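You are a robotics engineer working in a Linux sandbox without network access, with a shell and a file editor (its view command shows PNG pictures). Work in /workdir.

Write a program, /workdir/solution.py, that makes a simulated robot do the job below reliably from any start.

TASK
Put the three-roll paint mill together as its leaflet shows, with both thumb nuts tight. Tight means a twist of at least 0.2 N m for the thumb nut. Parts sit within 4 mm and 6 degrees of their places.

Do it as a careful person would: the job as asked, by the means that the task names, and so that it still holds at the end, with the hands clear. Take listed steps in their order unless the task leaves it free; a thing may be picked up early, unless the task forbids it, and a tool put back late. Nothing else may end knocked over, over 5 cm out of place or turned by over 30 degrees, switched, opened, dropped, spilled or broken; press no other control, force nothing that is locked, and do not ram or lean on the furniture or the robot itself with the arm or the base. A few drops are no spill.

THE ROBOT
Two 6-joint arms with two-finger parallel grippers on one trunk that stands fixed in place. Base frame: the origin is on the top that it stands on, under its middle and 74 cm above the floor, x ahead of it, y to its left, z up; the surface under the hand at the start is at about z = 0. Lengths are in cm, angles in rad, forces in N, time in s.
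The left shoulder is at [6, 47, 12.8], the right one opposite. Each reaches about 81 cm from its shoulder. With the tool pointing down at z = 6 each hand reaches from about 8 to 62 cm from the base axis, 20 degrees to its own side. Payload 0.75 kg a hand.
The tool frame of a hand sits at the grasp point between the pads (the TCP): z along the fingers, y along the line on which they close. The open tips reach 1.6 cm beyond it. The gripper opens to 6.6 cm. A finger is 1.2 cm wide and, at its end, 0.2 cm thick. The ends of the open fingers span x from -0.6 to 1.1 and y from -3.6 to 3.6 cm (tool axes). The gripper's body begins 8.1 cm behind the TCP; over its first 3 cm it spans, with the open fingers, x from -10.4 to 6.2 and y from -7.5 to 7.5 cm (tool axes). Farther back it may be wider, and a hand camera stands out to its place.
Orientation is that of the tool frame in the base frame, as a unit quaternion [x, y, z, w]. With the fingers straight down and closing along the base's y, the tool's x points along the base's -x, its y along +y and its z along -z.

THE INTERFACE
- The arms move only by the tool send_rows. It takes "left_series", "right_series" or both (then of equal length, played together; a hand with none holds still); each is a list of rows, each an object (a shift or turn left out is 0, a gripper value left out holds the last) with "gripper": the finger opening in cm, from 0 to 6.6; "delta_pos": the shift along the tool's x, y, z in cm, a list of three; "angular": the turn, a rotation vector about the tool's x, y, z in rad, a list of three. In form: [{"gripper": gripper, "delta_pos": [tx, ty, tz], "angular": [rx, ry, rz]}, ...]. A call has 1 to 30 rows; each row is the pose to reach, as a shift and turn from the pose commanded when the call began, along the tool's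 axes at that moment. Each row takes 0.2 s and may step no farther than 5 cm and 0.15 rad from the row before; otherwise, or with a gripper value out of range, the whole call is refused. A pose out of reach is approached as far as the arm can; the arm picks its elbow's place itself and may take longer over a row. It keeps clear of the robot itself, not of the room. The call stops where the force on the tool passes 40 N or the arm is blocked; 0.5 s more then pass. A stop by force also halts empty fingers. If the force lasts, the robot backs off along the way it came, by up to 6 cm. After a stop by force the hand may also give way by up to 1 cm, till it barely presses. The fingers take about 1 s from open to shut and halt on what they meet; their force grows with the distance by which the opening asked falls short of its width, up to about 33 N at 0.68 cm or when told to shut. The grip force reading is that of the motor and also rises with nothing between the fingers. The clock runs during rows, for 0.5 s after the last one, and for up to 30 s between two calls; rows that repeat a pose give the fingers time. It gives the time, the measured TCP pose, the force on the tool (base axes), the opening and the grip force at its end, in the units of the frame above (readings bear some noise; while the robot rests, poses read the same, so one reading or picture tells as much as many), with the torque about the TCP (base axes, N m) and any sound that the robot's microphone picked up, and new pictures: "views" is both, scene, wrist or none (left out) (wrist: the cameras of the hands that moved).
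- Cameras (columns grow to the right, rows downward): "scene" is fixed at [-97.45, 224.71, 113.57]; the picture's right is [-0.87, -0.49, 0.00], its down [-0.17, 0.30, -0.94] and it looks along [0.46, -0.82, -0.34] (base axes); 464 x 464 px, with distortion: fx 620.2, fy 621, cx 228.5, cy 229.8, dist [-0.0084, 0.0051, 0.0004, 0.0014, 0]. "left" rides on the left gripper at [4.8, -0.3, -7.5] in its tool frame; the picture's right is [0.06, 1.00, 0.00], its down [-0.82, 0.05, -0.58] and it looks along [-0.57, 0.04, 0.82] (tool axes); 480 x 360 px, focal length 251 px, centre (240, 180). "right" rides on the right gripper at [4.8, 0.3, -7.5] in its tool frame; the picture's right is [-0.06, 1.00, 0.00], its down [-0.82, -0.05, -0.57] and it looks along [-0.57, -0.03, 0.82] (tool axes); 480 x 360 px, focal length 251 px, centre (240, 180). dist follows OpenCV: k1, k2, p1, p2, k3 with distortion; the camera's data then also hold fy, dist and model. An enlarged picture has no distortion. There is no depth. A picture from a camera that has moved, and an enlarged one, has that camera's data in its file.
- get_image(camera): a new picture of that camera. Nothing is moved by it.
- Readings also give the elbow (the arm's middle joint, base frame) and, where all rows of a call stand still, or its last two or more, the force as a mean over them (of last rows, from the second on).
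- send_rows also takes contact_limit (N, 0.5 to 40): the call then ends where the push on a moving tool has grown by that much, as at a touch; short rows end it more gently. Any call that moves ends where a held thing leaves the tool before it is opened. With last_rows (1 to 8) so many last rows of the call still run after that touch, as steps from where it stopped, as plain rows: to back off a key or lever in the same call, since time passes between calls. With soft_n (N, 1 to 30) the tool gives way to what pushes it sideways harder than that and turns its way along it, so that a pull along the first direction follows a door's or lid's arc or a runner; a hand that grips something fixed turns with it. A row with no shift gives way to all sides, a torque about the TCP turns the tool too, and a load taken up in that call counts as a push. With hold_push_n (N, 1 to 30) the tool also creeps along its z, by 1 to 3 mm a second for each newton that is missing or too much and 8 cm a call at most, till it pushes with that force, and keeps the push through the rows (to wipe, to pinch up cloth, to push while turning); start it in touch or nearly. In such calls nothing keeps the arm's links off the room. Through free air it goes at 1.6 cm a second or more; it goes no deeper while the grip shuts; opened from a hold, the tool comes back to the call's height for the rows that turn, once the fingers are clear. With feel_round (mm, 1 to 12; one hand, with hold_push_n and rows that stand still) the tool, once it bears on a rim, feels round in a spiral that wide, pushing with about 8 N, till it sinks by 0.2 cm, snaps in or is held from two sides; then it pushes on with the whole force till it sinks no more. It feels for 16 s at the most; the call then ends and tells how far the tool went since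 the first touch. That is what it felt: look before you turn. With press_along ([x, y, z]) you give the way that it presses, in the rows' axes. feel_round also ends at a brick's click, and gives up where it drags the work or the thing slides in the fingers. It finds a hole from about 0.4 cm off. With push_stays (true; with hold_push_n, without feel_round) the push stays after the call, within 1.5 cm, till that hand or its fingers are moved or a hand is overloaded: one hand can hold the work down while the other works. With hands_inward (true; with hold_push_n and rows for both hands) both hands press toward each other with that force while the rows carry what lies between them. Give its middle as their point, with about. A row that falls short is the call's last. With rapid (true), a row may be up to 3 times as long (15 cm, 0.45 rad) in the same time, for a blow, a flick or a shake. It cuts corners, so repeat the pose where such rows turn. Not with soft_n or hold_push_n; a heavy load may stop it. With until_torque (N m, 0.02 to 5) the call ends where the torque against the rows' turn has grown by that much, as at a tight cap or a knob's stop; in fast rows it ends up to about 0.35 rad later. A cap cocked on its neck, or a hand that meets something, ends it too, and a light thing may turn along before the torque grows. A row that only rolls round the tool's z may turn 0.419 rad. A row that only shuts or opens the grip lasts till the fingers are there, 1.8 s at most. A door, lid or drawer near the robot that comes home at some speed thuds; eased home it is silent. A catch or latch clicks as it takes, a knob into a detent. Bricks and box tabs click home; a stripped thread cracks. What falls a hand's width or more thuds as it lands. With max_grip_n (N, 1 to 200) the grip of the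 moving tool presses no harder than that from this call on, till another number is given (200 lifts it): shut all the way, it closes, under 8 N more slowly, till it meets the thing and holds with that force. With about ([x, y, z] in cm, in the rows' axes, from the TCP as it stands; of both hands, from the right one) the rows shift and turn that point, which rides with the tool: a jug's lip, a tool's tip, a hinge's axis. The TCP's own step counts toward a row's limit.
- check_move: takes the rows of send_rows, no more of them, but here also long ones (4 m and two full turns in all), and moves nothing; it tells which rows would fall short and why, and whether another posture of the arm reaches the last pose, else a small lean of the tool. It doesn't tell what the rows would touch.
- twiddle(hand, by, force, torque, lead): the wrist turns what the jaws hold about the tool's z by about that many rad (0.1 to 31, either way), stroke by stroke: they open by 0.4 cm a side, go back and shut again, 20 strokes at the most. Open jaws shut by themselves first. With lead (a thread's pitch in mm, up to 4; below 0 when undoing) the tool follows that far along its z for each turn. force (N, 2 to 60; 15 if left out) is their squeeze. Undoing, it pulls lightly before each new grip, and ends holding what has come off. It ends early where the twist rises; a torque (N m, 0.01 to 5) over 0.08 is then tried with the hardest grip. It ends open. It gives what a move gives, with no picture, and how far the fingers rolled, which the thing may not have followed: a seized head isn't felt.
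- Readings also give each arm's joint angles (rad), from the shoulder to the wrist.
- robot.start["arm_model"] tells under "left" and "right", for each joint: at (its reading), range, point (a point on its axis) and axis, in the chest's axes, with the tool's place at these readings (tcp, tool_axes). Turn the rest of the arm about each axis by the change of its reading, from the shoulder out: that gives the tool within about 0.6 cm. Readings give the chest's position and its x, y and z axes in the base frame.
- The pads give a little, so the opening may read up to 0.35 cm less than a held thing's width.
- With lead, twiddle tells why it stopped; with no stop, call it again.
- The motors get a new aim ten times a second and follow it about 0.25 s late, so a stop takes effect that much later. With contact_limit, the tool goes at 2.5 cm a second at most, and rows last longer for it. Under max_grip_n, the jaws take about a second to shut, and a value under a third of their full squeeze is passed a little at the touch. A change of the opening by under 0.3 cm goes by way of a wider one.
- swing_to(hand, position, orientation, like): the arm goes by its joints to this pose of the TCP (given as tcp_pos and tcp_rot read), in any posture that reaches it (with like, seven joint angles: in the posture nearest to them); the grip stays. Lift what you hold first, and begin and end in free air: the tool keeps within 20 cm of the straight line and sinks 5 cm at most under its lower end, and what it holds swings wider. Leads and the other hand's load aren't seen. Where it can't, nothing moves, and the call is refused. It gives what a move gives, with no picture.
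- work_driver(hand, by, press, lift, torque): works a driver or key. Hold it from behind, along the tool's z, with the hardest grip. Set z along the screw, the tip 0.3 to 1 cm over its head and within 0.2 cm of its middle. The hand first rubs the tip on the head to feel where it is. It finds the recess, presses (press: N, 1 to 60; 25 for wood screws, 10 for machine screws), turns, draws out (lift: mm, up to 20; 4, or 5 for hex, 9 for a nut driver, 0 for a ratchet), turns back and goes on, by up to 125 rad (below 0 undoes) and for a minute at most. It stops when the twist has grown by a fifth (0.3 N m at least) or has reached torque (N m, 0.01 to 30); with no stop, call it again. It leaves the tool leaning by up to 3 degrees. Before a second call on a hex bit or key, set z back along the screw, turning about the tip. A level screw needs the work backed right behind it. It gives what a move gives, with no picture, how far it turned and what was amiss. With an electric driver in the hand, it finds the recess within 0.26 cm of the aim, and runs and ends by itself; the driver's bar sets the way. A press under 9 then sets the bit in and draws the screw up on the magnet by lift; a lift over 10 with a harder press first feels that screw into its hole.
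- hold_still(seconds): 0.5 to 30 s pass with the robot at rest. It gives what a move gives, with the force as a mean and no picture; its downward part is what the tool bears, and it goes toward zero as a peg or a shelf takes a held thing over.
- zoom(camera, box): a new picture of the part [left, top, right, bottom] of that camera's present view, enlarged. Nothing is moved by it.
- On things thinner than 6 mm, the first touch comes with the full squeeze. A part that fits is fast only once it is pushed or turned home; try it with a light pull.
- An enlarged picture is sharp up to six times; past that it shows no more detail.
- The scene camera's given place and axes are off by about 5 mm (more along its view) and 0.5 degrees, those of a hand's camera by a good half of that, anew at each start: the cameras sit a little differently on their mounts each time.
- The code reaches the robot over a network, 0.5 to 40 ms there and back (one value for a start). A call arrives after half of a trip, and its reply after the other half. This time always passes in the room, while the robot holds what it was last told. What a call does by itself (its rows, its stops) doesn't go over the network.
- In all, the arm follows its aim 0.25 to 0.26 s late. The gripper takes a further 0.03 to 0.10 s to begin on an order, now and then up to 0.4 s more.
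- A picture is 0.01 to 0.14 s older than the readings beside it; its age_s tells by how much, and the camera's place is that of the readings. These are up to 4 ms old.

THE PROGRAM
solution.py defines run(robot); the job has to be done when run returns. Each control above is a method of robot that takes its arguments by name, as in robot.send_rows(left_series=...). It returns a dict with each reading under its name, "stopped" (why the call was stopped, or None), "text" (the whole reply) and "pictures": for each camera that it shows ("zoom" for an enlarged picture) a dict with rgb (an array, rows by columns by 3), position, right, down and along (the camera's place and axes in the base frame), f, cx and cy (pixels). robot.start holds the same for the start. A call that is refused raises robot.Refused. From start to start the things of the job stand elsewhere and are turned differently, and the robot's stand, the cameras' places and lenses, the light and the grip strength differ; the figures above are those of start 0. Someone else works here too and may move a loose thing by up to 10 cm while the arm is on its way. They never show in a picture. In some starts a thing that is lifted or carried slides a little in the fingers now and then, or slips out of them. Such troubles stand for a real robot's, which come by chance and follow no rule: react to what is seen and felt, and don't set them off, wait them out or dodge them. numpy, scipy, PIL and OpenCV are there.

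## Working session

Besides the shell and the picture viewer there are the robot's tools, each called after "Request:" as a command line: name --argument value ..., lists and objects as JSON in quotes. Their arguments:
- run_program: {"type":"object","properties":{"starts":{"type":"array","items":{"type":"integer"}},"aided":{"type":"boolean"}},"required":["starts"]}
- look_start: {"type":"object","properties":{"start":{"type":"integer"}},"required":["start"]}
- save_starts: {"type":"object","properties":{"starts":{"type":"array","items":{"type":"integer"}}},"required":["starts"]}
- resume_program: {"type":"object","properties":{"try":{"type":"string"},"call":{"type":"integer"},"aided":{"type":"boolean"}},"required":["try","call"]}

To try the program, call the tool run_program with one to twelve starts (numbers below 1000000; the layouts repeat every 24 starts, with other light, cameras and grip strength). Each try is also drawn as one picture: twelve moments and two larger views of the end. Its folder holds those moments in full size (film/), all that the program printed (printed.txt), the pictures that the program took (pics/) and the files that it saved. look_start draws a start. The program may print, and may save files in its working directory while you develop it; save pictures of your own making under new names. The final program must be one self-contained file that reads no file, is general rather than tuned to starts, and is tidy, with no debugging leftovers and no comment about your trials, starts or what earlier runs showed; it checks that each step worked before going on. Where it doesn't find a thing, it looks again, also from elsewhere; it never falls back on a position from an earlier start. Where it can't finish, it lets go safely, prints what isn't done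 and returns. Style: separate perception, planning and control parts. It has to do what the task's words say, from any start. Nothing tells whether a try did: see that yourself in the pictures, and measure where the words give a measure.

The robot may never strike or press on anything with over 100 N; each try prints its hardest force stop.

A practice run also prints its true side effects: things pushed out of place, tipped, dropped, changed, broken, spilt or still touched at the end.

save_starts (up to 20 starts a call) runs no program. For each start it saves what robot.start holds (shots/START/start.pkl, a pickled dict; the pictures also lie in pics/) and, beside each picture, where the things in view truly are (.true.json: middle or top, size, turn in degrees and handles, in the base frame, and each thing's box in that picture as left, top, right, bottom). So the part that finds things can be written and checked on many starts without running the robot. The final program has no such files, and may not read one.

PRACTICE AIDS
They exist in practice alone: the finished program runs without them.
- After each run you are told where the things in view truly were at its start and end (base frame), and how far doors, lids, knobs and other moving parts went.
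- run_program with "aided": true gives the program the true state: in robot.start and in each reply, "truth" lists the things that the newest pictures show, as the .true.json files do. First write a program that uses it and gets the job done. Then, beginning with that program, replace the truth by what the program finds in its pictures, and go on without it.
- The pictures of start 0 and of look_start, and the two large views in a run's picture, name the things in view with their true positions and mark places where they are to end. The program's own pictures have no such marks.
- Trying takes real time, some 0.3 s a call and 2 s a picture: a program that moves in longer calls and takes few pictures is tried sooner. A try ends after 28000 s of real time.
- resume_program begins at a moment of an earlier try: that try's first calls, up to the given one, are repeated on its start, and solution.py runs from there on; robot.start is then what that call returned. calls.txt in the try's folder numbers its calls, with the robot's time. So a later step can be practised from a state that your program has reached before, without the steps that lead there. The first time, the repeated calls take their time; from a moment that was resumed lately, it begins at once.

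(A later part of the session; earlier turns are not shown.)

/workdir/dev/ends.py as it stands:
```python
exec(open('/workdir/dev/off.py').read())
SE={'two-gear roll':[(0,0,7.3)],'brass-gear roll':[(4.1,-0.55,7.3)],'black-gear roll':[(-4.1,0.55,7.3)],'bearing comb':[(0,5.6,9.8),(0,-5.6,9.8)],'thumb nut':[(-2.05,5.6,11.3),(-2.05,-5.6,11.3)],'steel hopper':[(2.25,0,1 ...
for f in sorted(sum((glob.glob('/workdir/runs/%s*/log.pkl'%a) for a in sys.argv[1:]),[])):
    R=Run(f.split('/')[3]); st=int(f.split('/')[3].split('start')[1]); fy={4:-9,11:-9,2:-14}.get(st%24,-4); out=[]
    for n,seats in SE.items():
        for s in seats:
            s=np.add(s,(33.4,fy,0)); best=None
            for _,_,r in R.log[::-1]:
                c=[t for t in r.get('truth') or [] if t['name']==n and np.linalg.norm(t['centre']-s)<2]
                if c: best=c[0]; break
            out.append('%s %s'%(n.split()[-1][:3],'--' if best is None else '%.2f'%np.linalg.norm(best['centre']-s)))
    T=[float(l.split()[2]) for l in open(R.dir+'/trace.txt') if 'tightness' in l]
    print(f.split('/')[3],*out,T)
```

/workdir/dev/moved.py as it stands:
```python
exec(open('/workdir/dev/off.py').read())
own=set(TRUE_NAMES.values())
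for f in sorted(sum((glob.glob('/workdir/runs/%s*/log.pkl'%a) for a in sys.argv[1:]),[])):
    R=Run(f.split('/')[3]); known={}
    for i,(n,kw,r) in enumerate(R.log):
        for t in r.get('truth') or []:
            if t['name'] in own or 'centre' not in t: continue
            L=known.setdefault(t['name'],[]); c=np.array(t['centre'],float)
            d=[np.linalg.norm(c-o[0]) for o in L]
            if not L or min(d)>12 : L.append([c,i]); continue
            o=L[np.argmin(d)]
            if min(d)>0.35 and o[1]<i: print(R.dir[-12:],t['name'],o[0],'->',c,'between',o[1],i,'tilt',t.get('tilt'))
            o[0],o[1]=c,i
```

Request:
run_program --starts '[125,129,131,132]' --aided true

```text
start 125: the program ran to its end; ended at 1310 s after 778 calls; force stops 0; side effects: none; picture: runs/054_start125/film.png
truly, at the start (base frame, cm): two-gear roll middle [34.9, 17.5, 3.4], turned -90.0 degrees; brass-gear roll middle [11.7, -1.2, 2.3], turned -100.0 degrees; black-gear roll middle [52.6, 14.2, 2.0], turned -78.0 degrees; bearing comb middle [18.4, -24.6, 1.9], turned -74.0 degrees; bearing comb middle [47.4, -30.8, 1.9], turned 32.0 degrees; steel hopper middle [45.1, -18.9, 2.0], turned 164.0 degrees; steel apron chute middle [34.0, -40.9, 0.9], turned -120.0 degrees; roll mill crank middle [33.4, -34.0, 5.1], turned 90.0 degrees; thumb nut middle [27.8, -23.8, 0.8], turned 115.0 degrees; thumb nut middle [32.7, -17.5, 0.8], turned -47.0 degrees; piston middle [32.4, 32.5, 4.1], turned -90.0 degrees; leaflet middle [64.7, -4.9, 13.3], turned -90.0 degrees
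truly, at the end (base frame, cm): two-gear roll middle [33.4, -4.1, 7.3], turned -90.0 degrees; brass-gear roll middle [37.5, -4.6, 7.3], turned -90.0 degrees; black-gear roll middle [29.3, -3.6, 7.3], turned -90.0 degrees; bearing comb middle [33.4, 1.5, 9.8], turned -90.0 degrees; bearing comb middle [33.3, -9.7, 9.8], turned -90.0 degrees; steel hopper middle [35.7, -4.0, 11.5], turned 90.0 degrees; steel apron chute middle [23.4, -3.9, 4.9], turned -90.0 degrees; roll mill crank middle [41.4, -15.2, 5.1], turned 99.0 degrees; thumb nut middle [31.3, -9.6, 11.3], turned 25.0 degrees; thumb nut middle [31.3, 1.6, 11.3], turned -103.0 degrees; steel barrel middle [33.4, 40.5, 3.1], turned -90.0 degrees; piston middle [32.4, 32.5, 4.1], turned -90.0 degrees
778 The mill is put together and both nuts are tight.
778 cpu 58

start 129: the program ran to its end; ended at 1584 s after 919 calls; force stops 0; side effects: none; picture: runs/054_start129/film.png
truly, at the start (base frame, cm): two-gear roll middle [34.9, 17.5, 3.4], turned -90.0 degrees; brass-gear roll middle [23.1, 7.5, 2.3], turned 17.0 degrees; black-gear roll middle [42.1, 17.8, 3.4], turned -90.0 degrees; bearing comb middle [31.4, -24.5, 1.9], turned 21.0 degrees; bearing comb middle [5.9, -15.6, 1.9], turned 174.0 degrees; steel hopper middle [44.7, -30.4, 2.0], turned -67.0 degrees; steel apron chute middle [21.5, -42.5, 0.9], turned 156.0 degrees; roll mill crank middle [33.4, -34.0, 5.1], turned 90.0 degrees; thumb nut middle [24.4, -33.0, 0.8], turned 122.0 degrees; thumb nut middle [17.7, -0.9, 0.8], turned 166.0 degrees; steel barrel middle [33.4, 40.5, 3.1], turned -90.0 degrees; leaflet middle [59.8, 53.0, 13.3], turned -90.0 degrees; piston middle [32.4, 32.5, 4.1], turned -90.0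 degrees; brass screw cap middle [24.4, 41.0, 0.8], turned 90.0 degrees; palm knob middle [23.9, 34.0, 1.2], turned 90.0 degrees; tube socket middle [40.9, 72.0, 2.1], turned -90.0 degrees
truly, at the end (base frame, cm): two-gear roll middle [33.4, -3.8, 7.3], turned -90.0 degrees; brass-gear roll middle [37.5, -4.7, 7.3], turned -90.0 degrees; black-gear roll middle [29.3, -3.3, 7.3], turned -90.0 degrees; bearing comb middle [33.4, 1.6, 9.8], turned -90.0 degrees; bearing comb middle [33.3, -9.6, 9.8], turned -90.0 degrees; steel hopper middle [35.6, -4.0, 11.5], turned -90.0 degrees; steel apron chute middle [23.4, -3.7, 4.9], turned -90.0 degrees; roll mill crank middle [41.4, -15.2, 5.1], turned 62.0 degrees; thumb nut middle [31.3, -9.6, 11.3], turned -88.0 degrees; thumb nut middle [31.3, 1.6, 11.3], turned -91.0 degrees; steel barrel middle [33.4, 40.5, 3.1], turned -90.0 degrees; brass screw cap middle [24.4, 41.0, 0.8], turned 90.0 degrees; piston middle [32.4, 32.5, 4.1], turned -90.0 degrees; palm knob middle [23.9, 34.0, 1.2], turned 90.0 degrees; leaflet middle [59.8, 53.0, 13.3], turned -90.0 degrees; brass nozzle middle [23.9, 69.2, 2.9], turned -90.0 degrees
726 Trouble: a move leads out of the right arm's reach
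733 Trouble: a move leads out of the right arm's reach
919 The mill is put together and both nuts are tight.
919 cpu 69

start 131: the program ran to its end; ended at 1338 s after 819 calls; force stops 0; side effects: none; picture: runs/054_start131/film.png
truly, at the start (base frame, cm): two-gear roll middle [11.2, -11.3, 2.3], turned -99.0 degrees; brass-gear roll middle [14.5, 10.3, 2.3], turned 92.0 degrees; black-gear roll middle [42.9, 4.4, 2.0], turned -174.0 degrees; bearing comb middle [52.7, -38.2, 1.9], turned 3.0 degrees; bearing comb middle [45.9, -51.3, 1.9], turned -150.0 degrees; steel hopper middle [38.3, -22.4, 2.0], turned 3.0 degrees; steel apron chute middle [30.5, -44.6, 0.9], turned 68.0 degrees; roll mill crank middle [33.4, -39.0, 5.1], turned 90.0 degrees; thumb nut middle [30.2, -31.2, 0.8], turned -100.0 degrees; thumb nut middle [28.6, -25.1, 0.8], turned -103.0 degrees; leaflet middle [59.8, 48.0, 13.3], turned -90.0 degrees; steel barrel middle [33.4, 35.5, 3.1], turned -90.0 degrees; tube socket middle [40.9, 67.0, 2.1], turned -90.0 degrees; brass screw cap middle [24.4, 36.0, 0.8], turned 90.0 degrees; piston middle [32.4, 27.5, 4.1], turned -90.0 degrees; yoke middle [33.4, 67.8, 1.6], turned -90.0 degrees
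truly, at the end (base frame, cm): two-gear roll middle [33.4, -9.2, 7.3], turned -90.0 degrees; brass-gear roll middle [37.5, -9.4, 7.3], turned -90.0 degrees; black-gear roll middle [29.3, -8.6, 7.3], turned -90.0 degrees; bearing comb middle [33.4, -3.5, 9.8], turned -90.0 degrees; bearing comb middle [33.4, -14.7, 9.8], turned -90.0 degrees; steel hopper middle [35.6, -9.0, 11.5], turned 90.0 degrees; steel apron chute middle [23.4, -9.0, 4.9], turned -90.0 degrees; roll mill crank middle [41.4, -20.3, 5.1], turned 86.0 degrees; thumb nut middle [31.3, -14.6, 11.3], turned 140.0 degrees; thumb nut middle [31.3, -3.4, 11.3], turned 172.0 degrees; steel barrel middle [33.4, 35.5, 3.1], turned -90.0 degrees; brass screw cap middle [24.4, 36.0, 0.8], turned 90.0 degrees; leaflet middle [59.8, 48.0, 13.3], turned -90.0 degrees; piston middle [32.4, 27.5, 4.1], turned -90.0 degrees; palm knob middle [23.9, 29.0, 1.2], turned 90.0 degrees
496 Trouble: stopped in row 18 (right hand): the held thing left the tool
819 The mill is put together and both nuts are tight.
819 cpu 57

start 132: the program ran to its end; ended at 1646 s after 1013 calls; force stops 0; side effects: none; picture: runs/054_start132/film.png
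truly, at the start (base frame, cm): two-gear roll middle [13.0, 19.0, 2.3], turned -30.0 degrees; brass-gear roll middle [22.5, 7.1, 2.3], turned -171.0 degrees; black-gear roll middle [41.9, 9.0, 2.0], turned 18.0 degrees; bearing comb middle [38.4, -43.8, 1.9], turned 3.0 degrees; bearing comb middle [15.3, -18.2, 1.9], turned -38.0 degrees; steel hopper middle [44.7, -19.3, 2.0], turned 13.0 degrees; steel apron chute middle [55.1, -33.5, 0.9], turned 15.0 degrees; roll mill crank middle [33.4, -34.0, 5.1], turned 90.0 degrees; thumb nut middle [29.7, -22.8, 0.8], turned 107.0 degrees; thumb nut middle [43.5, -31.5, 0.8], turned -157.0 degrees; steel barrel middle [33.4, 40.5, 3.1], turned -90.0 degrees; leaflet middle [59.8, 53.0, 13.3], turned -90.0 degrees; piston middle [32.4, 32.5, 4.1], turned -90.0 degrees; brass screw cap middle [24.4, 41.0, 0.8], turned 90.0 degrees; tube socket middle [40.9, 72.0, 2.1], turned -90.0 degrees; brass nozzle middle [23.9, 69.2, 2.9], turned -90.0 degrees
truly, at the end (base frame, cm): two-gear roll middle [33.4, -4.2, 7.3], turned -90.0 degrees; brass-gear roll middle [37.5, -4.7, 7.3], turned -90.0 degrees; black-gear roll middle [29.3, -3.6, 7.3], turned -90.0 degrees; bearing comb middle [33.3, -9.7, 9.8], turned -90.0 degrees; bearing comb middle [33.4, 1.7, 9.8], turned -90.0 degrees; steel hopper middle [35.5, -4.0, 11.5], turned -90.0 degrees; steel apron chute middle [23.4, -4.2, 4.9], turned -90.0 degrees; roll mill crank middle [41.4, -15.3, 5.1], turned 102.0 degrees; thumb nut middle [31.3, 1.6, 11.3], turned 33.0 degrees; thumb nut middle [31.3, -9.6, 11.3], turned 103.0 degrees; steel barrel middle [33.4, 40.5, 3.1], turned -90.0 degrees; brass screw cap middle [24.4, 41.0, 0.8], turned 90.0 degrees; piston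 middle [32.4, 32.5, 4.1], turned -90.0 degrees; leaflet middle [59.8, 53.0, 13.3], turned -90.0 degrees; brass nozzle middle [23.9, 69.2, 2.9], turned -90.0 degrees
151 Trouble: stopped in row 9 (right hand): the held thing left the tool
606 Trouble: stopped in row 8 (right hand): the held thing left the tool
809 Trouble: stopped in row 14 (right hand): the held thing left the tool
929 Trouble: stopped in row 3 (right hand): the held thing left the tool
1013 The mill is put together and both nuts are tight.
1013 cpu 78
```

```bash
cd /workdir && python3 dev/ends.py 054; python3 dev/moved.py 054 2>&1 | tail -20; awk '$1>=690 && $1<=860' runs/054_start129/trace.txt | grep -v -e push -e rub | cut -c1-200
```

```text
054_start125 rol 0.10 rol 0.05 rol 0.15 com 0.10 com 0.14 nut 0.05 nut 0.05 hop 0.05 chu 0.10 cra 0.00 [0.35, 0.4]
054_start129 rol 0.20 rol 0.15 rol 0.15 com 0.00 com 0.10 nut 0.05 nut 0.05 hop 0.05 chu 0.30 cra 0.00 [0.36, 0.4]
054_start131 rol 0.20 rol 0.15 rol 0.15 com 0.10 com 0.10 nut 0.05 nut 0.05 hop 0.05 chu 0.00 cra 0.10 [0.35, 0.32]
054_start132 rol 0.20 rol 0.15 rol 0.15 com 0.10 com 0.14 nut 0.05 nut 0.05 hop 0.15 chu 0.20 cra 0.10 [0.27, 0.26, 0.33]
691    held s0.88 n464 d[ 0.02 -0.06  0.08] [ 0.1 -0.2 -0.3] w 4.45 [ 43.96 -30.35   6.89] y-67 true [44.4, -30.5, 6.9] y-67 t0
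694    held s0.84 n463 d[ 0.01 -0.01 -0.01] [0.1 0.2 0. ] w 4.45 [35.56 -3.86 20.85] y89 true [35.9, -3.9, 20.9] y90 t1
694    frame True s0.77 n148 d[ 0.02 -0.09  0.04] [-0.1 -0.1  0. ]
697    held s0.86 n456 d[-0.   -0.01 -0.01] [-0.2 -0.   0.1] w 4.45 [35.09 -3.98 13.23] y90 true [35.5, -4.1, 13.2] y90 t1
697    frame True s0.84 n159 d[0.09 0.05 0.15] [ 0.1 -0.1 -0. ]
697  SEAT short 0.0 [ 0.96  0.56  0.98  0.    1.6  -0.62]
705    held s0.82 n464 d[ 0.   -0.13  0.18] [-4.2  0.  -0. ] w 4.42 [35.01 -3.98 12.19] y90 true [35.5, -4.1, 12.5] y90 t4
713    held s0.78 n482 d[ 0.08 -0.1   0.34] [-5.5 -1.2  0.7] w 4.35 [35.17 -3.9  11.88] y89 true [35.7, -4.0, 12.1] y90 t5
713    misfit left 0.64 across 0.01 angle 5.0
719    held s0.84 n442 d[ 0.01 -0.13  0.25] [-5.4 -0.4 -0. ] w 4.35 [35.2  -3.88 11.94] y89 true [35.7, -4.0, 12.1] y90 t5
725    held s0.82 n482 d[ 0.1  -0.07  0.38] [-6.2 -2.   0.5] w 4.28 [35.31 -3.85 11.91] y89 true [35.7, -4.0, 12.1] y90 t5
725    misfit left 0.67 across 0.14 angle 5.5
726 >>> Trouble: a move leads out of the right arm's reach
729  SET DOWN [ 14. -22.   0.] up [0. 0. 1.] slant 21
733    held s0.17 n367 d[-0.09 -0.75  0.82] [-4.7 -4.7 -0.3] w 4.28 [ 13.93 -22.65   8.69] y-87 true [14.5, -22.6, 9.3] y-84 t37
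733 >>> Trouble: a move leads out of the right arm's reach
734  SET DOWN [ 20.   -24.     1.06] up [-0.  -0.2  1. ] slant 41
736    held s0.68 n394 d[ 0.04 -0.04  0.21] [-4.3  0.9  1.3] w 4.28 [ 19.83 -23.4    8.03] y-89 true [20.4, -23.6, 8.4] y-88 t19
755   refind hopper True [0.6, 0.41] [ 20.09 -23.67   2.01] y89 up [0. 0. 1.] moved 0.6 true [20.7, -23.7, 2.0] y-90 t0
755    misfit left -9.23 across 24.87 angle 179.9
755 TAKE hopper right slant 0 at [ 0.  -1.5  3.1] open 6.6 cost 0.0 out [[0.0, 0.0, 5.0]]
760    measure s0.72 n1042 d[-0.08  0.01 -0.28] [0.3 0.1 0.1] a0.95 [ 20.17 -23.69   1.73] y90 true [20.7, -23.7, 2.0] y-90 t0
763    measure s0.73 n1105 d[0.01 0.   0.05] [-0.1  0.  -0.1] a0.95 [ 20.16 -23.69   1.78] y90 true [20.7, -23.7, 2.0] y-90 t0
771    held s0.84 n457 d[0.01 0.04 0.03] [-0.1 -0.3 -0.3] w 4.45 [ 19.99 -23.95   6.53] y89 true [20.5, -24.0, 6.8] y-90 t1
774    held s0.85 n454 d[ 0.01 -0.   -0.  ] [ 0.1 -0.2  0.1] w 4.45 [35.24 -3.59 17.13] y90 true [35.7, -3.8, 17.3] y-90 t0
774    frame True s0.77 n138 d[-0.05 -0.   -0.03] [-0.1 -0.1  0.2]
777    held s0.85 n458 d[-0.    0.   -0.01] [ 0.   0.1 -0. ] w 4.45 [35.08 -3.85 13.34] y90 true [35.4, -3.9, 13.5] y-90 t1
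777    frame True s0.91 n153 d[ 0.12 -0.04  0.01] [ 0.1  0.1 -0.2]
777  SEAT short 0.0 [ 1.    0.65  0.81 -0.01  1.67  2.56]
784    held s0.81 n446 d[-0.    0.03  0.02] [ 0.9 -0.   0. ] w 4.45 [35.13 -3.89 11.35] y90 true [35.6, -4.0, 11.5] y-90 t1
784    misfit left 0.11 across 0.03 angle 0.5
791    frame True s0.79 n119 d[-0.08  0.11 -0.07] [0.1 0.1 0.2]
793    measure s0.85 n952 d[0.02 0.01 0.16] [-0.2 -0.2  0.2] a0.36 [35.14 -3.91 11.4 ] y90 true [35.6, -4.0, 11.5] y-90 t0
793    misfit left 0.16 across 0.02 angle 0.4
793 >>> In place: hopper
793 CHECKPOINT 8 call 793
800   refind apron chute True [0.57] [ 20.91 -42.58   1.09] y155 up [-0. -0.  1.] moved 0.3 true [21.5, -42.5, 0.9] y156 t0
800    misfit left -3.70 across 38.73 angle 117.4
800 TAKE apron chute right slant 1 at [-3.8   4.36  0.2 ] open 2.2800000000000002 cost 0.0 out [[0.0, 0.0, 5.0]]
804    measure s0.67 n636 d[-0.06  0.13 -0.04] [-0.3 -1.9  0.6] a0.85 [ 21.05 -42.59   1.05] y156 true [21.5, -42.5, 0.9] y156 t0
807    measure s0.67 n809 d[-0.08  0.   -0.14] [-0.8  0.9 -0.7] a0.82 [ 21.08 -42.51   0.9 ] y155 true [21.5, -42.5, 0.9] y156 t0
815    held s0.19 n284 d[ 0.55  0.05 -0.7 ] [ 2.4 -5.8 -0.6] w 0.54 [ 20.56 -42.57   5.58] y156 true [21.4, -42.6, 4.2] y154 t17
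818    held s0.16 n255 d[ 0.57 -0.01  0.26] [-0.4 -1.  -0.8] w 0.2 [23.39 -4.4  15.17] y-90 true [23.7, -4.3, 15.3] y-90 t7
818    frame True s0.85 n68 d[ 0.17 -0.3  -0.04] [-0.2  0.  -0.3]
821    held s0.90 n219 d[ 0. -0. -0.] [-0.1  0.  -0.1] w 0.2 [22.98 -3.77  8.01] y-90 true [23.4, -3.9, 8.0] y-90 t29
821    frame True s0.86 n113 d[ 0.04  0.02 -0.  ] [ 0.  -0.  -0.1]
821  SEAT short 0.0 [ 1.58  0.57  1.48 -0.93  1.29 -1.18]
833    held s0.83 n205 d[-0.01 -0.    0.01] [-0.  -0.  -0.1] w 0.2 [22.96 -4.03  5.27] y-90 true [23.4, -4.1, 5.3] y-90 t29
835    NOTE right hand out of reach, approached as far as the arm can row 18 (row 18: the arm would meet the robot's body; short by 0.4 cm and 0.0 rad)
837    held s0.83 n161 d[-0.04 -0.01  0.06] [-0.2 -1.2 -0.4] w 0.2 [23.02 -3.76  4.91] y-89 true [23.5, -3.8, 4.9] y-90 t30
839    held s0.84 n191 d[-0.01 -0.    0.01] [ 0.  -1.1 -0.3] w 0.2 [22.99 -3.64  4.86] y-90 true [23.5, -3.7, 4.9] y-90 t30
839    misfit left 0.07 across 0.27 angle 0.9
845    frame True s0.70 n184 d[-0.09  0.04 -0.08] [-0.1 -0.   0.1]
847    measure s0.67 n770 d[-0.01  0.26  0.11] [-0.3 -1.1  0. ] a0.92 [22.87 -3.64  4.88] y-89 true [23.4, -3.7, 4.9] y-90 t30
847    misfit left 0.09 across 0.27 angle 1.2
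847 >>> In place: apron chute
847 CHECKPOINT 9 call 847
853   refind crank True [0.47] [ 32.9  -33.6    5.07] y89 up [0. 0. 1.] moved 0.4 true [33.4, -34.0, 5.1] y90 t90
853    misfit left 18.49 across 8.04 angle 0.5
853 TAKE crank right slant 0 at [ 0.  -1.  -0.6] open 4.2 cost 0.7 out [[-0.0, -2.9, -0.0], [-0.0, -2.9, 5.0]]
858    measure s0.75 n130 d[ 0.   -0.14  0.  ] [-0.5 -0.   0.1] a0.85 [ 32.9  -33.74   5.07] y90 true [33.4, -34.0, 5.1] y90 t90
```

```bash
cd /workdir && grep -h -B3 -A4 "Trouble" runs/054_start131/trace.txt runs/054_start132/trace.txt | grep -v push| cut -c1-180
```

```text
469    stroke h0.6 q6 2.42 [0.04 0.   0.22] w 2.3 T 0.09 [7.5, 9.4, 2.5]
478    stroke h0.6 q6 2.42 [ 0.05 -0.08  0.16] w 2.45 T 0.09 [5.4, 7.4, 1.8]
487    stroke h0.6 q6 2.41 [ 0.06 -0.04  0.1 ] w 2.3 T 0.12 [7.2, 10.2, 1.5]
496 >>> Trouble: stopped in row 18 (right hand): the held thing left the tool
502    frame True s0.78 n221 d[ 0.01 -0.06 -0.03] [-0.1  0.  -0.1]
504    measure s0.67 n129 d[-0.07  0.02  0.14] [-0.6  0.2 -0. ] a0.99 [31.17 -3.71 11.27] y60 true [31.3, -3.4, 11.3] y172 t0
504    misfit left 0.14 across 0.07 angle 0.7
507    frame True s0.78 n162 d[0.01 0.05 0.02] [ 0.1 -0.   0. ]
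--
135    measure s0.72 n332 d[ 0.39  0.41 -0.19] [-1.3 -0.  -0.4] a0.96 [22.33  7.26  2.12] y-170 true [22.5, 7.1, 2.3] y-171 t3
140    measure s0.60 n347 d[-0.04  0.13 -0.12] [-2.   0.   0.5] a0.95 [22.44  7.33  1.99] y-169 true [22.5, 7.1, 2.3] y-171 t3
150    held s0.62 n182 d[ 0.01 -0.26  0.05] [ 3.3  0.  -0.8] w 3.98 [21.98  7.01  6.04] y-170 true [22.3, 6.8, 6.2] y-172 t5
151 >>> Trouble: stopped in row 9 (right hand): the held thing left the tool
165   refind brass-gear roll True [0.57] [21.68  9.9   2.35] y173 up [-0.  -0.1  1. ] moved 1.4 true [22.3, 9.4, 2.3] y173 t71
165    misfit left -4.81 across 20.82 angle 97.1
165 TAKE brass-gear roll right slant 15 at [-0.18 -0.7  -0.68] open 6.0 cost 0.2 out [[0.0, 0.0, 5.0]]
172    measure s0.63 n375 d[ 0.31  0.37 -0.22] [ 1.  -0.2 -0.3] a0.95 [22.    9.55  2.11] y173 true [22.3, 9.4, 2.3] y173 t71
--
592    measure s0.68 n148 d[ 0.16 -0.04 -0.02] [-0.2  0.2  0. ] a0.98 [ 43.76 -30.69   0.94] y-89 true [43.5, -31.5, 0.8] y-157 t0
596    measure s0.63 n170 d[ 0.06 -0.1   0.04] [ 0.  -0.1 -0.1] a0.98 [ 43.81 -30.8    0.97] y-90 true [43.5, -31.5, 0.8] y-157 t0
605    held s0.78 n65 d[ 0.   -0.02 -0.02] [ 0.3 -0.3 -0. ] w 2.31 [ 43.65 -30.79   5.61] y-89 true [43.4, -31.5, 5.4] y-144 t0
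606 >>> Trouble: stopped in row 8 (right hand): the held thing left the tool
617   refind thumb nut True [0.69, 0.81] [ 46.76 -30.13   0.76] y169 up [-0.  0. -1.] moved 5.3 true [46.7, -31.0, 0.8] y-87 t180
623   refind thumb nut True [0.78, 0.78] [ 46.79 -30.06   0.9 ] y-70 up [ 0. -0. -1.] moved 0.1 true [46.7, -31.0, 0.8] y-87 t180
623    misfit left -10.23 across 26.08 angle 178.8
623 TAKE thumb nut right slant 37 at [-0.03 -0.02  1.04] open 4.5600000000000005 cost 1.3 out [[0.0, 0.0, 5.0]]
--
781    stroke h0.6 q6 2.43 [ 0.07 -0.14  0.07] w 2.28 T 0.09 [4.2, 3.8, 2.0]
790    stroke h0.6 q6 2.43 [ 0.09 -0.03  0.17] w 2.45 T 0.0 [5.3, 5.4, 0.0]
800    stroke h0.6 q6 2.41 [ 0.1  -0.21  0.13] w 2.28 T 0.09 [5.5, 4.4, 1.4]
809 >>> Trouble: stopped in row 14 (right hand): the held thing left the tool
815    frame True s0.69 n263 d[-0.08 -0.02 -0.06] [-0.1  0.1  0. ]
817    measure s0.65 n133 d[-0.04 -0.    0.1 ] [-0.   0.4 -0. ] a0.98 [31.07 -9.28 11.23] y-29 true [31.3, -9.6, 11.3] y107 t0
817    misfit left 0.10 across 0.04 angle 0.4
820    frame True s0.75 n133 d[ 0.07 -0.04 -0.04] [-0.1 -0.2  0. ]
--
921  SEAT short 0.0 [ 1.42  0.24  1.83 -0.58  1.07 -1.45]
929 >>> Trouble: stopped in row 3 (right hand): the held thing left the tool
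940   refind apron chute True [0.69] [23.   -3.88  4.94] y-88 up [ 0.5 -0.   0.9] moved 1.9 true [23.4, -4.2, 4.9] y-90 t30
940    misfit left 0.15 across 0.18 angle 1.0
942    frame True s0.67 n191 d[-0.13  0.13  0.02] [ 0.1 -0.   0.2]
944    measure s0.71 n553 d[-0.03 -0.22  0.05] [ 0.2 -1.1 -0.1] a0.97 [23.04 -3.94  4.81] y-89 true [23.4, -4.2, 4.9] y-90 t30
```

```bash
cd /workdir && awk '$1>=697 && $1<=755' runs/054_start129/trace.txt | cut -c1-170; sed -n 53,75p src/c_models.py; for f in runs/04[5-9]*/trace.txt runs/05*/trace.txt; do awk -v f=$f '/TAKE hopper/{on=1} on&&/misfit left/{s=s" | "$4" "$6" "$8} /In place: hopper/{if(on)print f,s; on=0}' $f; done | cut -c6-200
```

```text
697    held s0.86 n456 d[-0.   -0.01 -0.01] [-0.2 -0.   0.1] w 4.45 [35.09 -3.98 13.23] y90 true [35.5, -4.1, 13.2] y90 t1
697    frame True s0.84 n159 d[0.09 0.05 0.15] [ 0.1 -0.1 -0. ]
697  SEAT short 0.0 [ 0.96  0.56  0.98  0.    1.6  -0.62]
700     push [0.   0.   1.45] -> [0.1  0.21 1.68] [0.5, 1.4, 2.7]
701     push [-0.06 -0.13  1.13] -> [0.02 0.1  1.12] [7.7, 10.8, 0.7]
702     push [-0.07 -0.19  0.57] -> [-0.03  0.11  1.05] [6.5, 9.1, 3.6]
704     rub [-0.06 -0.26  0.42] -> [-0.16 -0.21  0.77] [-1.2, -3.4, -3.3]
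705    held s0.82 n464 d[ 0.   -0.13  0.18] [-4.2  0.  -0. ] w 4.42 [35.01 -3.98 12.19] y90 true [35.5, -4.1, 12.5] y90 t4
706     push [-0.16  0.07  0.41] -> [-0.03 -0.07  0.77] [-6.8, -12.6, -2.1]
707     push [-0.24  0.15  0.22] -> [ 0.05 -0.17  0.57] [2.0, -0.1, 7.3]
708     push [-0.36  0.29  0.02] -> [ 0.04 -0.11  0.57] [1.9, -3.0, 9.2]
710     rub [-0.48  0.39 -0.06] -> [ 0.08 -0.19  0.41] [4.2, 0.9, 1.3]
712     rub [-0.62  0.55 -0.3 ] -> [ 0.09 -0.13  0.3 ] [3.5, -1.9, 1.4]
713    held s0.78 n482 d[ 0.08 -0.1   0.34] [-5.5 -1.2  0.7] w 4.35 [35.17 -3.9  11.88] y89 true [35.7, -4.0, 12.1] y90 t5
713    misfit left 0.64 across 0.01 angle 5.0
715     push [ 0.   -0.    0.52] -> [ 0.04 -0.11  0.7 ] [1.2, 1.4, 7.7]
716     push [-0.02  0.07  0.15] -> [ 0.06 -0.07  0.7 ] [3.3, 4.1, 4.4]
718     rub [-0.06  0.11  0.07] -> [ 0.04 -0.13  0.45] [6.9, 10.0, 5.2]
719    held s0.84 n442 d[ 0.01 -0.13  0.25] [-5.4 -0.4 -0. ] w 4.35 [35.2  -3.88 11.94] y89 true [35.7, -4.0, 12.1] y90 t5
720     push [0.01 0.19 0.16] -> [ 0.08 -0.14  0.55] [-10.0, -17.5, -0.8]
721     push [-0.02  0.39  0.  ] -> [ 0.06 -0.21  0.4 ] [-10.6, -20.6, 2.4]
722     push [-0.06  0.54 -0.15] -> [ 0.09 -0.21  0.42] [-10.3, -20.1, 4.8]
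724     rub [-0.1   0.69 -0.21] -> [ 0.22 -0.08  0.29] [3.4, 1.4, 14.2]
725    held s0.82 n482 d[ 0.1  -0.07  0.38] [-6.2 -2.   0.5] w 4.28 [35.31 -3.85 11.91] y89 true [35.7, -4.0, 12.1] y90 t5
725    misfit left 0.67 across 0.14 angle 5.5
726 >>> Trouble: a move leads out of the right arm's reach
729  SET DOWN [ 14. -22.   0.] up [0. 0. 1.] slant 21
733    held s0.17 n367 d[-0.09 -0.75  0.82] [-4.7 -4.7 -0.3] w 4.28 [ 13.93 -22.65   8.69] y-87 true [14.5, -22.6, 9.3] y-84 t37
733 >>> Trouble: a move leads out of the right arm's reach
734  SET DOWN [ 20.   -24.     1.06] up [-0.  -0.2  1. ] slant 41
736    held s0.68 n394 d[ 0.04 -0.04  0.21] [-4.3  0.9  1.3] w 4.28 [ 19.83 -23.4    8.03] y-89 true [20.4, -23.6, 8.4] y-88 t19
738     push [0.   0.   1.35] -> [0.07 0.1  1.38] [0.6, -1.7, 2.1]
739     push [-0.04 -0.06  0.83] -> [0.   0.04 0.83] [0.1, 0.6, 0.8]
740     push [-0.04 -0.09  0.28] -> [0.14 0.03 0.34] [0.0, 0.4, 2.2]
741     push [-0.12 -0.11 -0.21] -> [-0.07  0.01 -0.07] [0.7, 0.6, 2.8]
742     push [-0.08 -0.12 -0.62] -> [ 0.02  0.01 -0.38] [-0.2, -1.0, 4.2]
743     push [-0.09 -0.12 -0.93] -> [ 0.09  0.18 -0.5 ] [0.3, -1.6, 7.3]
744     push [-0.15 -0.23 -1.05] -> [ 0.08  0.15 -0.59] [-0.1, 0.0, 7.1]
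755   refind hopper True [0.6, 0.41] [ 20.09 -23.67   2.01] y89 up [0. 0. 1.] moved 0.6 true [20.7, -23.7, 2.0] y-90 t0
755    misfit left -9.23 across 24.87 angle 179.9
755 TAKE hopper right slant 0 at [ 0.  -1.5  3.1] open 6.6 cost 0.0 out [[0.0, 0.0, 5.0]]
def hopper_shape():
    wall, length, low, high, top = 0.235, 4.35, 1.49, 2.3, 4.0
    solids = []
    for s in (-1, 1):
        solids += [prism(1, wall - length, length - wall,
                         [(s * low, 0), (s * (low - wall), 0), (s * high, top), (s * (high - wall), top)], SHEET),
                   prism(1, s * (length - wall), s * length, [(-low, 0), (low, 0), (-high, top), (high, top)], SHEET),
                   box((-0.89, 0.89), (s * length, s * 6.5), (1.13, 1.39), SHEET),
                   Cylinder(2, 1.39, 1.4, 0.4, HOLE, (0, s * COMB_Y, 0))]
    return Shape(solids)


def chute_shape():
    """The origin is on the axis of the pins."""
    solids = [box((-7.0, 0.8), (-4.5, 4.5), (-0.42, -0.11), SHEET)]
    for s in (-1, 1):
        solids += [box((-7.0, 0.39), (s * 4.22, s * 4.5), (-0.11, 1.39), SHEET),
                   Cylinder(1, s * 4.5, s * 6.6, 0.4, STEEL)]
    return Shape(solids)


def crank_shape():
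    """The origin is in the hub's inner face; y points toward the mill and the arm hangs down."""
045_start17/trace.txt  | 0.08 0.01 0.7 | 0.09 0.06 0.5
045_start18/trace.txt  | -9.16 28.68 68.4 | 0.23 0.06 0.4 | 0.12 0.09 0.3
045_start19/trace.txt  | 0.12 0.09 0.3 | 0.12 0.06 0.4
050_start58/trace.txt  | 0.17 0.04 0.1 | 0.13 0.05 0.4
050_start62/trace.txt  | 0.11 0.15 0.3 | 0.16 0.05 0.4
051_start51/trace.txt  | 0.22 0.04 0.2 | 0.13 0.07 0.2
051_start82/trace.txt  | 0.23 0.02 0.6 | 0.10 0.01 0.2
051_start87/trace.txt  | 0.18 0.04 0.4 | 0.14 0.02 0.4
051_start92/trace.txt  | 0.16 0.18 0.4 | 0.09 0.07 0.8
052_start120/trace.txt  | 0.18 0.08 0.1 | 0.12 0.10 0.3
052_start121/trace.txt  | 0.10 0.05 0.1 | 0.10 0.08 0.3
052_start122/trace.txt  | 0.15 0.11 0.3 | 0.12 0.06 0.3
052_start124/trace.txt  | 0.31 0.04 0.9 | 0.12 0.07 0.3
053_start125/trace.txt  | 0.20 0.03 0.3 | 0.08 0.09 0.4
053_start126/trace.txt  | 0.10 0.06 0.6 | 0.09 0.09 0.6
053_start127/trace.txt  | 0.21 0.08 0.3 | 0.14 0.03 0.1
053_start128/trace.txt  | 0.15 0.04 0.6 | 0.13 0.03 0.3
054_start125/trace.txt  | 0.19 0.07 0.5 | 0.13 0.03 0.3
054_start129/trace.txt  | 0.64 0.01 5.0 | 0.67 0.14 5.5 | -9.23 24.87 179.9 | 0.11 0.03 0.5 | 0.16 0.02 0.4
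054_start131/trace.txt  | 0.36 0.11 0.7 | 0.13 0.07 0.3
054_start132/trace.txt  | 0.24 0.09 0.3 | 0.11 0.10 0.3
```

Request:
run_program --starts '[133,134,136,137]' --aided true

```text
start 133: the program ran to its end; ended at 1403 s after 842 calls; force stops 0; side effects: none; picture: runs/055_start133/film.png
truly, at the start (base frame, cm): two-gear roll middle [34.9, 17.5, 3.4], turned -90.0 degrees; brass-gear roll middle [21.5, 8.2, 2.3], turned -3.0 degrees; black-gear roll middle [47.1, 3.5, 2.0], turned 78.0 degrees; bearing comb middle [41.3, -24.8, 1.9], turned -22.0 degrees; bearing comb middle [25.3, -28.1, 1.9], turned 115.0 degrees; steel hopper middle [14.5, -14.8, 2.0], turned -34.0 degrees; steel apron chute middle [42.2, -41.8, 0.9], turned 23.0 degrees; roll mill crank middle [33.4, -34.0, 5.1], turned 90.0 degrees; thumb nut middle [49.4, -29.7, 0.8], turned -93.0 degrees; thumb nut middle [25.1, -40.6, 0.8], turned 67.0 degrees; piston middle [32.4, 32.5, 4.1], turned -90.0 degrees; palm knob middle [23.9, 34.0, 1.2], turned 90.0 degrees; leaflet middle [64.9, -5.9, 13.3], turned -89.0 degrees; steel barrel middle [33.4, 40.5, 3.1], turned -90.0 degrees
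truly, at the end (base frame, cm): two-gear roll middle [33.4, -3.8, 7.3], turned -90.0 degrees; brass-gear roll middle [37.5, -4.5, 7.3], turned -90.0 degrees; black-gear roll middle [29.3, -3.4, 7.3], turned -90.0 degrees; bearing comb middle [33.4, 1.6, 9.8], turned -90.0 degrees; bearing comb middle [33.4, -9.7, 9.8], turned -90.0 degrees; steel hopper middle [35.6, -4.0, 11.5], turned 90.0 degrees; steel apron chute middle [23.4, -4.0, 4.9], turned -90.0 degrees; roll mill crank middle [41.4, -15.2, 5.1], turned 76.0 degrees; thumb nut middle [31.3, 1.6, 11.3], turned 73.0 degrees; thumb nut middle [31.4, -9.6, 11.3], turned 11.0 degrees; steel barrel middle [33.4, 40.5, 3.1], turned -90.0 degrees; brass screw cap middle [24.4, 41.0, 0.8], turned 90.0 degrees; piston middle [32.4, 32.5, 4.1], turned -90.0 degrees; palm knob middle [23.9, 34.0, 1.2], turned 90.0 degrees
842 The mill is put together and both nuts are tight.
842 cpu 79

start 134: the program ran to its end; ended at 1273 s after 763 calls; force stops 0; side effects: none; picture: runs/055_start134/film.png
truly, at the start (base frame, cm): two-gear roll middle [48.7, 13.1, 2.3], turned 86.0 degrees; brass-gear roll middle [18.2, 10.7, 2.3], turned -67.0 degrees; black-gear roll middle [33.4, 28.5, 2.0], turned -1.0 degrees; bearing comb middle [28.8, -26.3, 1.9], turned 59.0 degrees; bearing comb middle [42.6, -22.7, 1.9], turned -178.0 degrees; steel hopper middle [6.9, -24.9, 2.0], turned 117.0 degrees; steel apron chute middle [42.0, -39.5, 0.9], turned 150.0 degrees; roll mill crank middle [33.4, -34.0, 5.1], turned 90.0 degrees; thumb nut middle [48.3, -24.9, 0.8], turned 60.0 degrees; thumb nut middle [18.3, -15.1, 0.8], turned -158.0 degrees; piston middle [32.4, 32.5, 4.1], turned -90.0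 degrees; palm knob middle [23.9, 34.0, 1.2], turned 90.0 degrees; leaflet middle [63.8, 0.8, 13.3], turned -92.0 degrees; steel barrel middle [33.4, 40.5, 3.1], turned -90.0 degrees
truly, at the end (base frame, cm): two-gear roll middle [33.4, -4.1, 7.3], turned -90.0 degrees; brass-gear roll middle [37.5, -4.7, 7.3], turned -90.0 degrees; black-gear roll middle [29.3, -3.4, 7.3], turned -90.0 degrees; bearing comb middle [33.4, -9.6, 9.8], turned -91.0 degrees; bearing comb middle [33.4, 1.7, 9.8], turned -90.0 degrees; steel hopper middle [35.7, -4.0, 11.5], turned -90.0 degrees; steel apron chute middle [23.4, -4.2, 4.9], turned -90.0 degrees; roll mill crank middle [41.4, -15.2, 5.1], turned 55.0 degrees; thumb nut middle [31.3, -9.6, 11.3], turned -27.0 degrees; thumb nut middle [31.3, 1.6, 11.3], turned 59.0 degrees; piston middle [32.4, 32.5, 4.1], turned -90.0 degrees; palm knob middle [23.9, 34.0, 1.2], turned 90.0 degrees
763 The mill is put together and both nuts are tight.
763 cpu 72

start 136: the program ran to its end; ended at 1334 s after 845 calls; force stops 0; side effects: none; picture: runs/055_start136/film.png
truly, at the start (base frame, cm): two-gear roll middle [34.9, 17.5, 3.4], turned -90.0 degrees; brass-gear roll middle [17.8, 15.3, 2.3], turned -166.0 degrees; black-gear roll middle [42.1, 17.8, 3.4], turned -90.0 degrees; bearing comb middle [52.0, 3.0, 1.9], turned 11.0 degrees; bearing comb middle [17.9, -14.1, 1.9], turned -81.0 degrees; steel hopper middle [39.0, -22.1, 2.0], turned -116.0 degrees; steel apron chute middle [60.8, -40.2, 0.9], turned -163.0 degrees; roll mill crank middle [33.4, -34.0, 5.1], turned 90.0 degrees; thumb nut middle [52.4, -14.8, 0.8], turned 98.0 degrees; thumb nut middle [34.1, -37.8, 0.8], turned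 -48.0 degrees; piston middle [32.4, 32.5, 4.1], turned -90.0 degrees; leaflet middle [65.4, -1.5, 13.3], turned -90.0 degrees; palm knob middle [23.9, 34.0, 1.2], turned 90.0 degrees; steel barrel middle [33.4, 40.5, 3.1], turned -90.0 degrees; brass screw cap middle [24.4, 41.0, 0.8], turned 90.0 degrees
truly, at the end (base frame, cm): two-gear roll middle [33.4, -4.2, 7.3], turned -90.0 degrees; brass-gear roll middle [37.5, -4.6, 7.3], turned -90.0 degrees; black-gear roll middle [29.3, -3.6, 7.3], turned -90.0 degrees; bearing comb middle [33.4, 1.5, 9.8], turned -90.0 degrees; bearing comb middle [33.4, -9.6, 9.8], turned -90.0 degrees; steel hopper middle [35.7, -4.0, 11.5], turned -90.0 degrees; steel apron chute middle [23.4, -3.9, 4.9], turned -90.0 degrees; roll mill crank middle [41.4, -15.2, 5.1], turned 97.0 degrees; thumb nut middle [31.3, 1.6, 11.3], turned 120.0 degrees; thumb nut middle [31.3, -9.6, 11.3], turned 21.0 degrees; steel barrel middle [33.4, 40.5, 3.1], turned -90.0 degrees; brass screw cap middle [24.4, 41.0, 0.8], turned 90.0 degrees; piston middle [32.4, 32.5, 4.1], turned -90.0 degrees; palm knob middle [23.9, 34.0, 1.2], turned 90.0 degrees; leaflet middle [59.8, 53.0, 13.3], turned -90.0 degrees
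845 The mill is put together and both nuts are tight.
845 cpu 78

start 137: the program ran to its end; ended at 1331 s after 776 calls; force stops 0; side effects: none; picture: runs/055_start137/film.png
truly, at the start (base frame, cm): two-gear roll middle [42.3, 9.6, 2.3], turned 168.0 degrees; brass-gear roll middle [20.6, 14.8, 2.3], turned -103.0 degrees; black-gear roll middle [51.1, 21.8, 2.0], turned -148.0 degrees; bearing comb middle [15.1, -15.0, 1.9], turned -147.0 degrees; bearing comb middle [54.2, -34.6, 1.9], turned 27.0 degrees; steel hopper middle [42.2, -25.4, 2.0], turned 119.0 degrees; steel apron chute middle [49.7, -48.2, 0.9], turned -18.0 degrees; roll mill crank middle [33.4, -34.0, 5.1], turned 90.0 degrees; thumb nut middle [32.6, -45.7, 0.8], turned -82.0 degrees; thumb nut middle [19.9, -30.2, 0.8], turned 19.0 degrees; steel barrel middle [33.4, 40.5, 3.1], turned -90.0 degrees; leaflet middle [59.8, 53.0, 13.3], turned -90.0 degrees; piston middle [32.4, 32.5, 4.1], turned -90.0 degrees; palm knob middle [23.9, 34.0, 1.2], turned 90.0 degrees; tube socket middle [40.9, 72.0, 2.1], turned -90.0 degrees; yoke middle [33.4, 72.8, 1.6], turned -90.0 degrees
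truly, at the end (base frame, cm): two-gear roll middle [33.4, -3.9, 7.3], turned -90.0 degrees; brass-gear roll middle [37.5, -4.6, 7.3], turned -90.0 degrees; black-gear roll middle [29.3, -3.5, 7.3], turned -90.0 degrees; bearing comb middle [33.4, 1.7, 9.8], turned -90.0 degrees; bearing comb middle [33.4, -9.7, 9.8], turned -90.0 degrees; steel hopper middle [35.6, -4.0, 11.5], turned -90.0 degrees; steel apron chute middle [23.4, -3.9, 4.9], turned -90.0 degrees; roll mill crank middle [41.4, -15.2, 5.1], turned 98.0 degrees; thumb nut middle [31.3, -9.6, 11.3], turned -164.0 degrees; thumb nut middle [31.3, 1.6, 11.3], turned -118.0 degrees; steel barrel middle [33.4, 40.5, 3.1], turned -90.0 degrees; brass screw cap middle [24.4, 41.0, 0.8], turned 90.0 degrees; palm knob middle [23.9, 34.0, 1.2], turned 90.0 degrees; leaflet middle [59.8, 53.0, 13.3], turned -90.0 degrees
776 The mill is put together and both nuts are tight.
776 cpu 73
```

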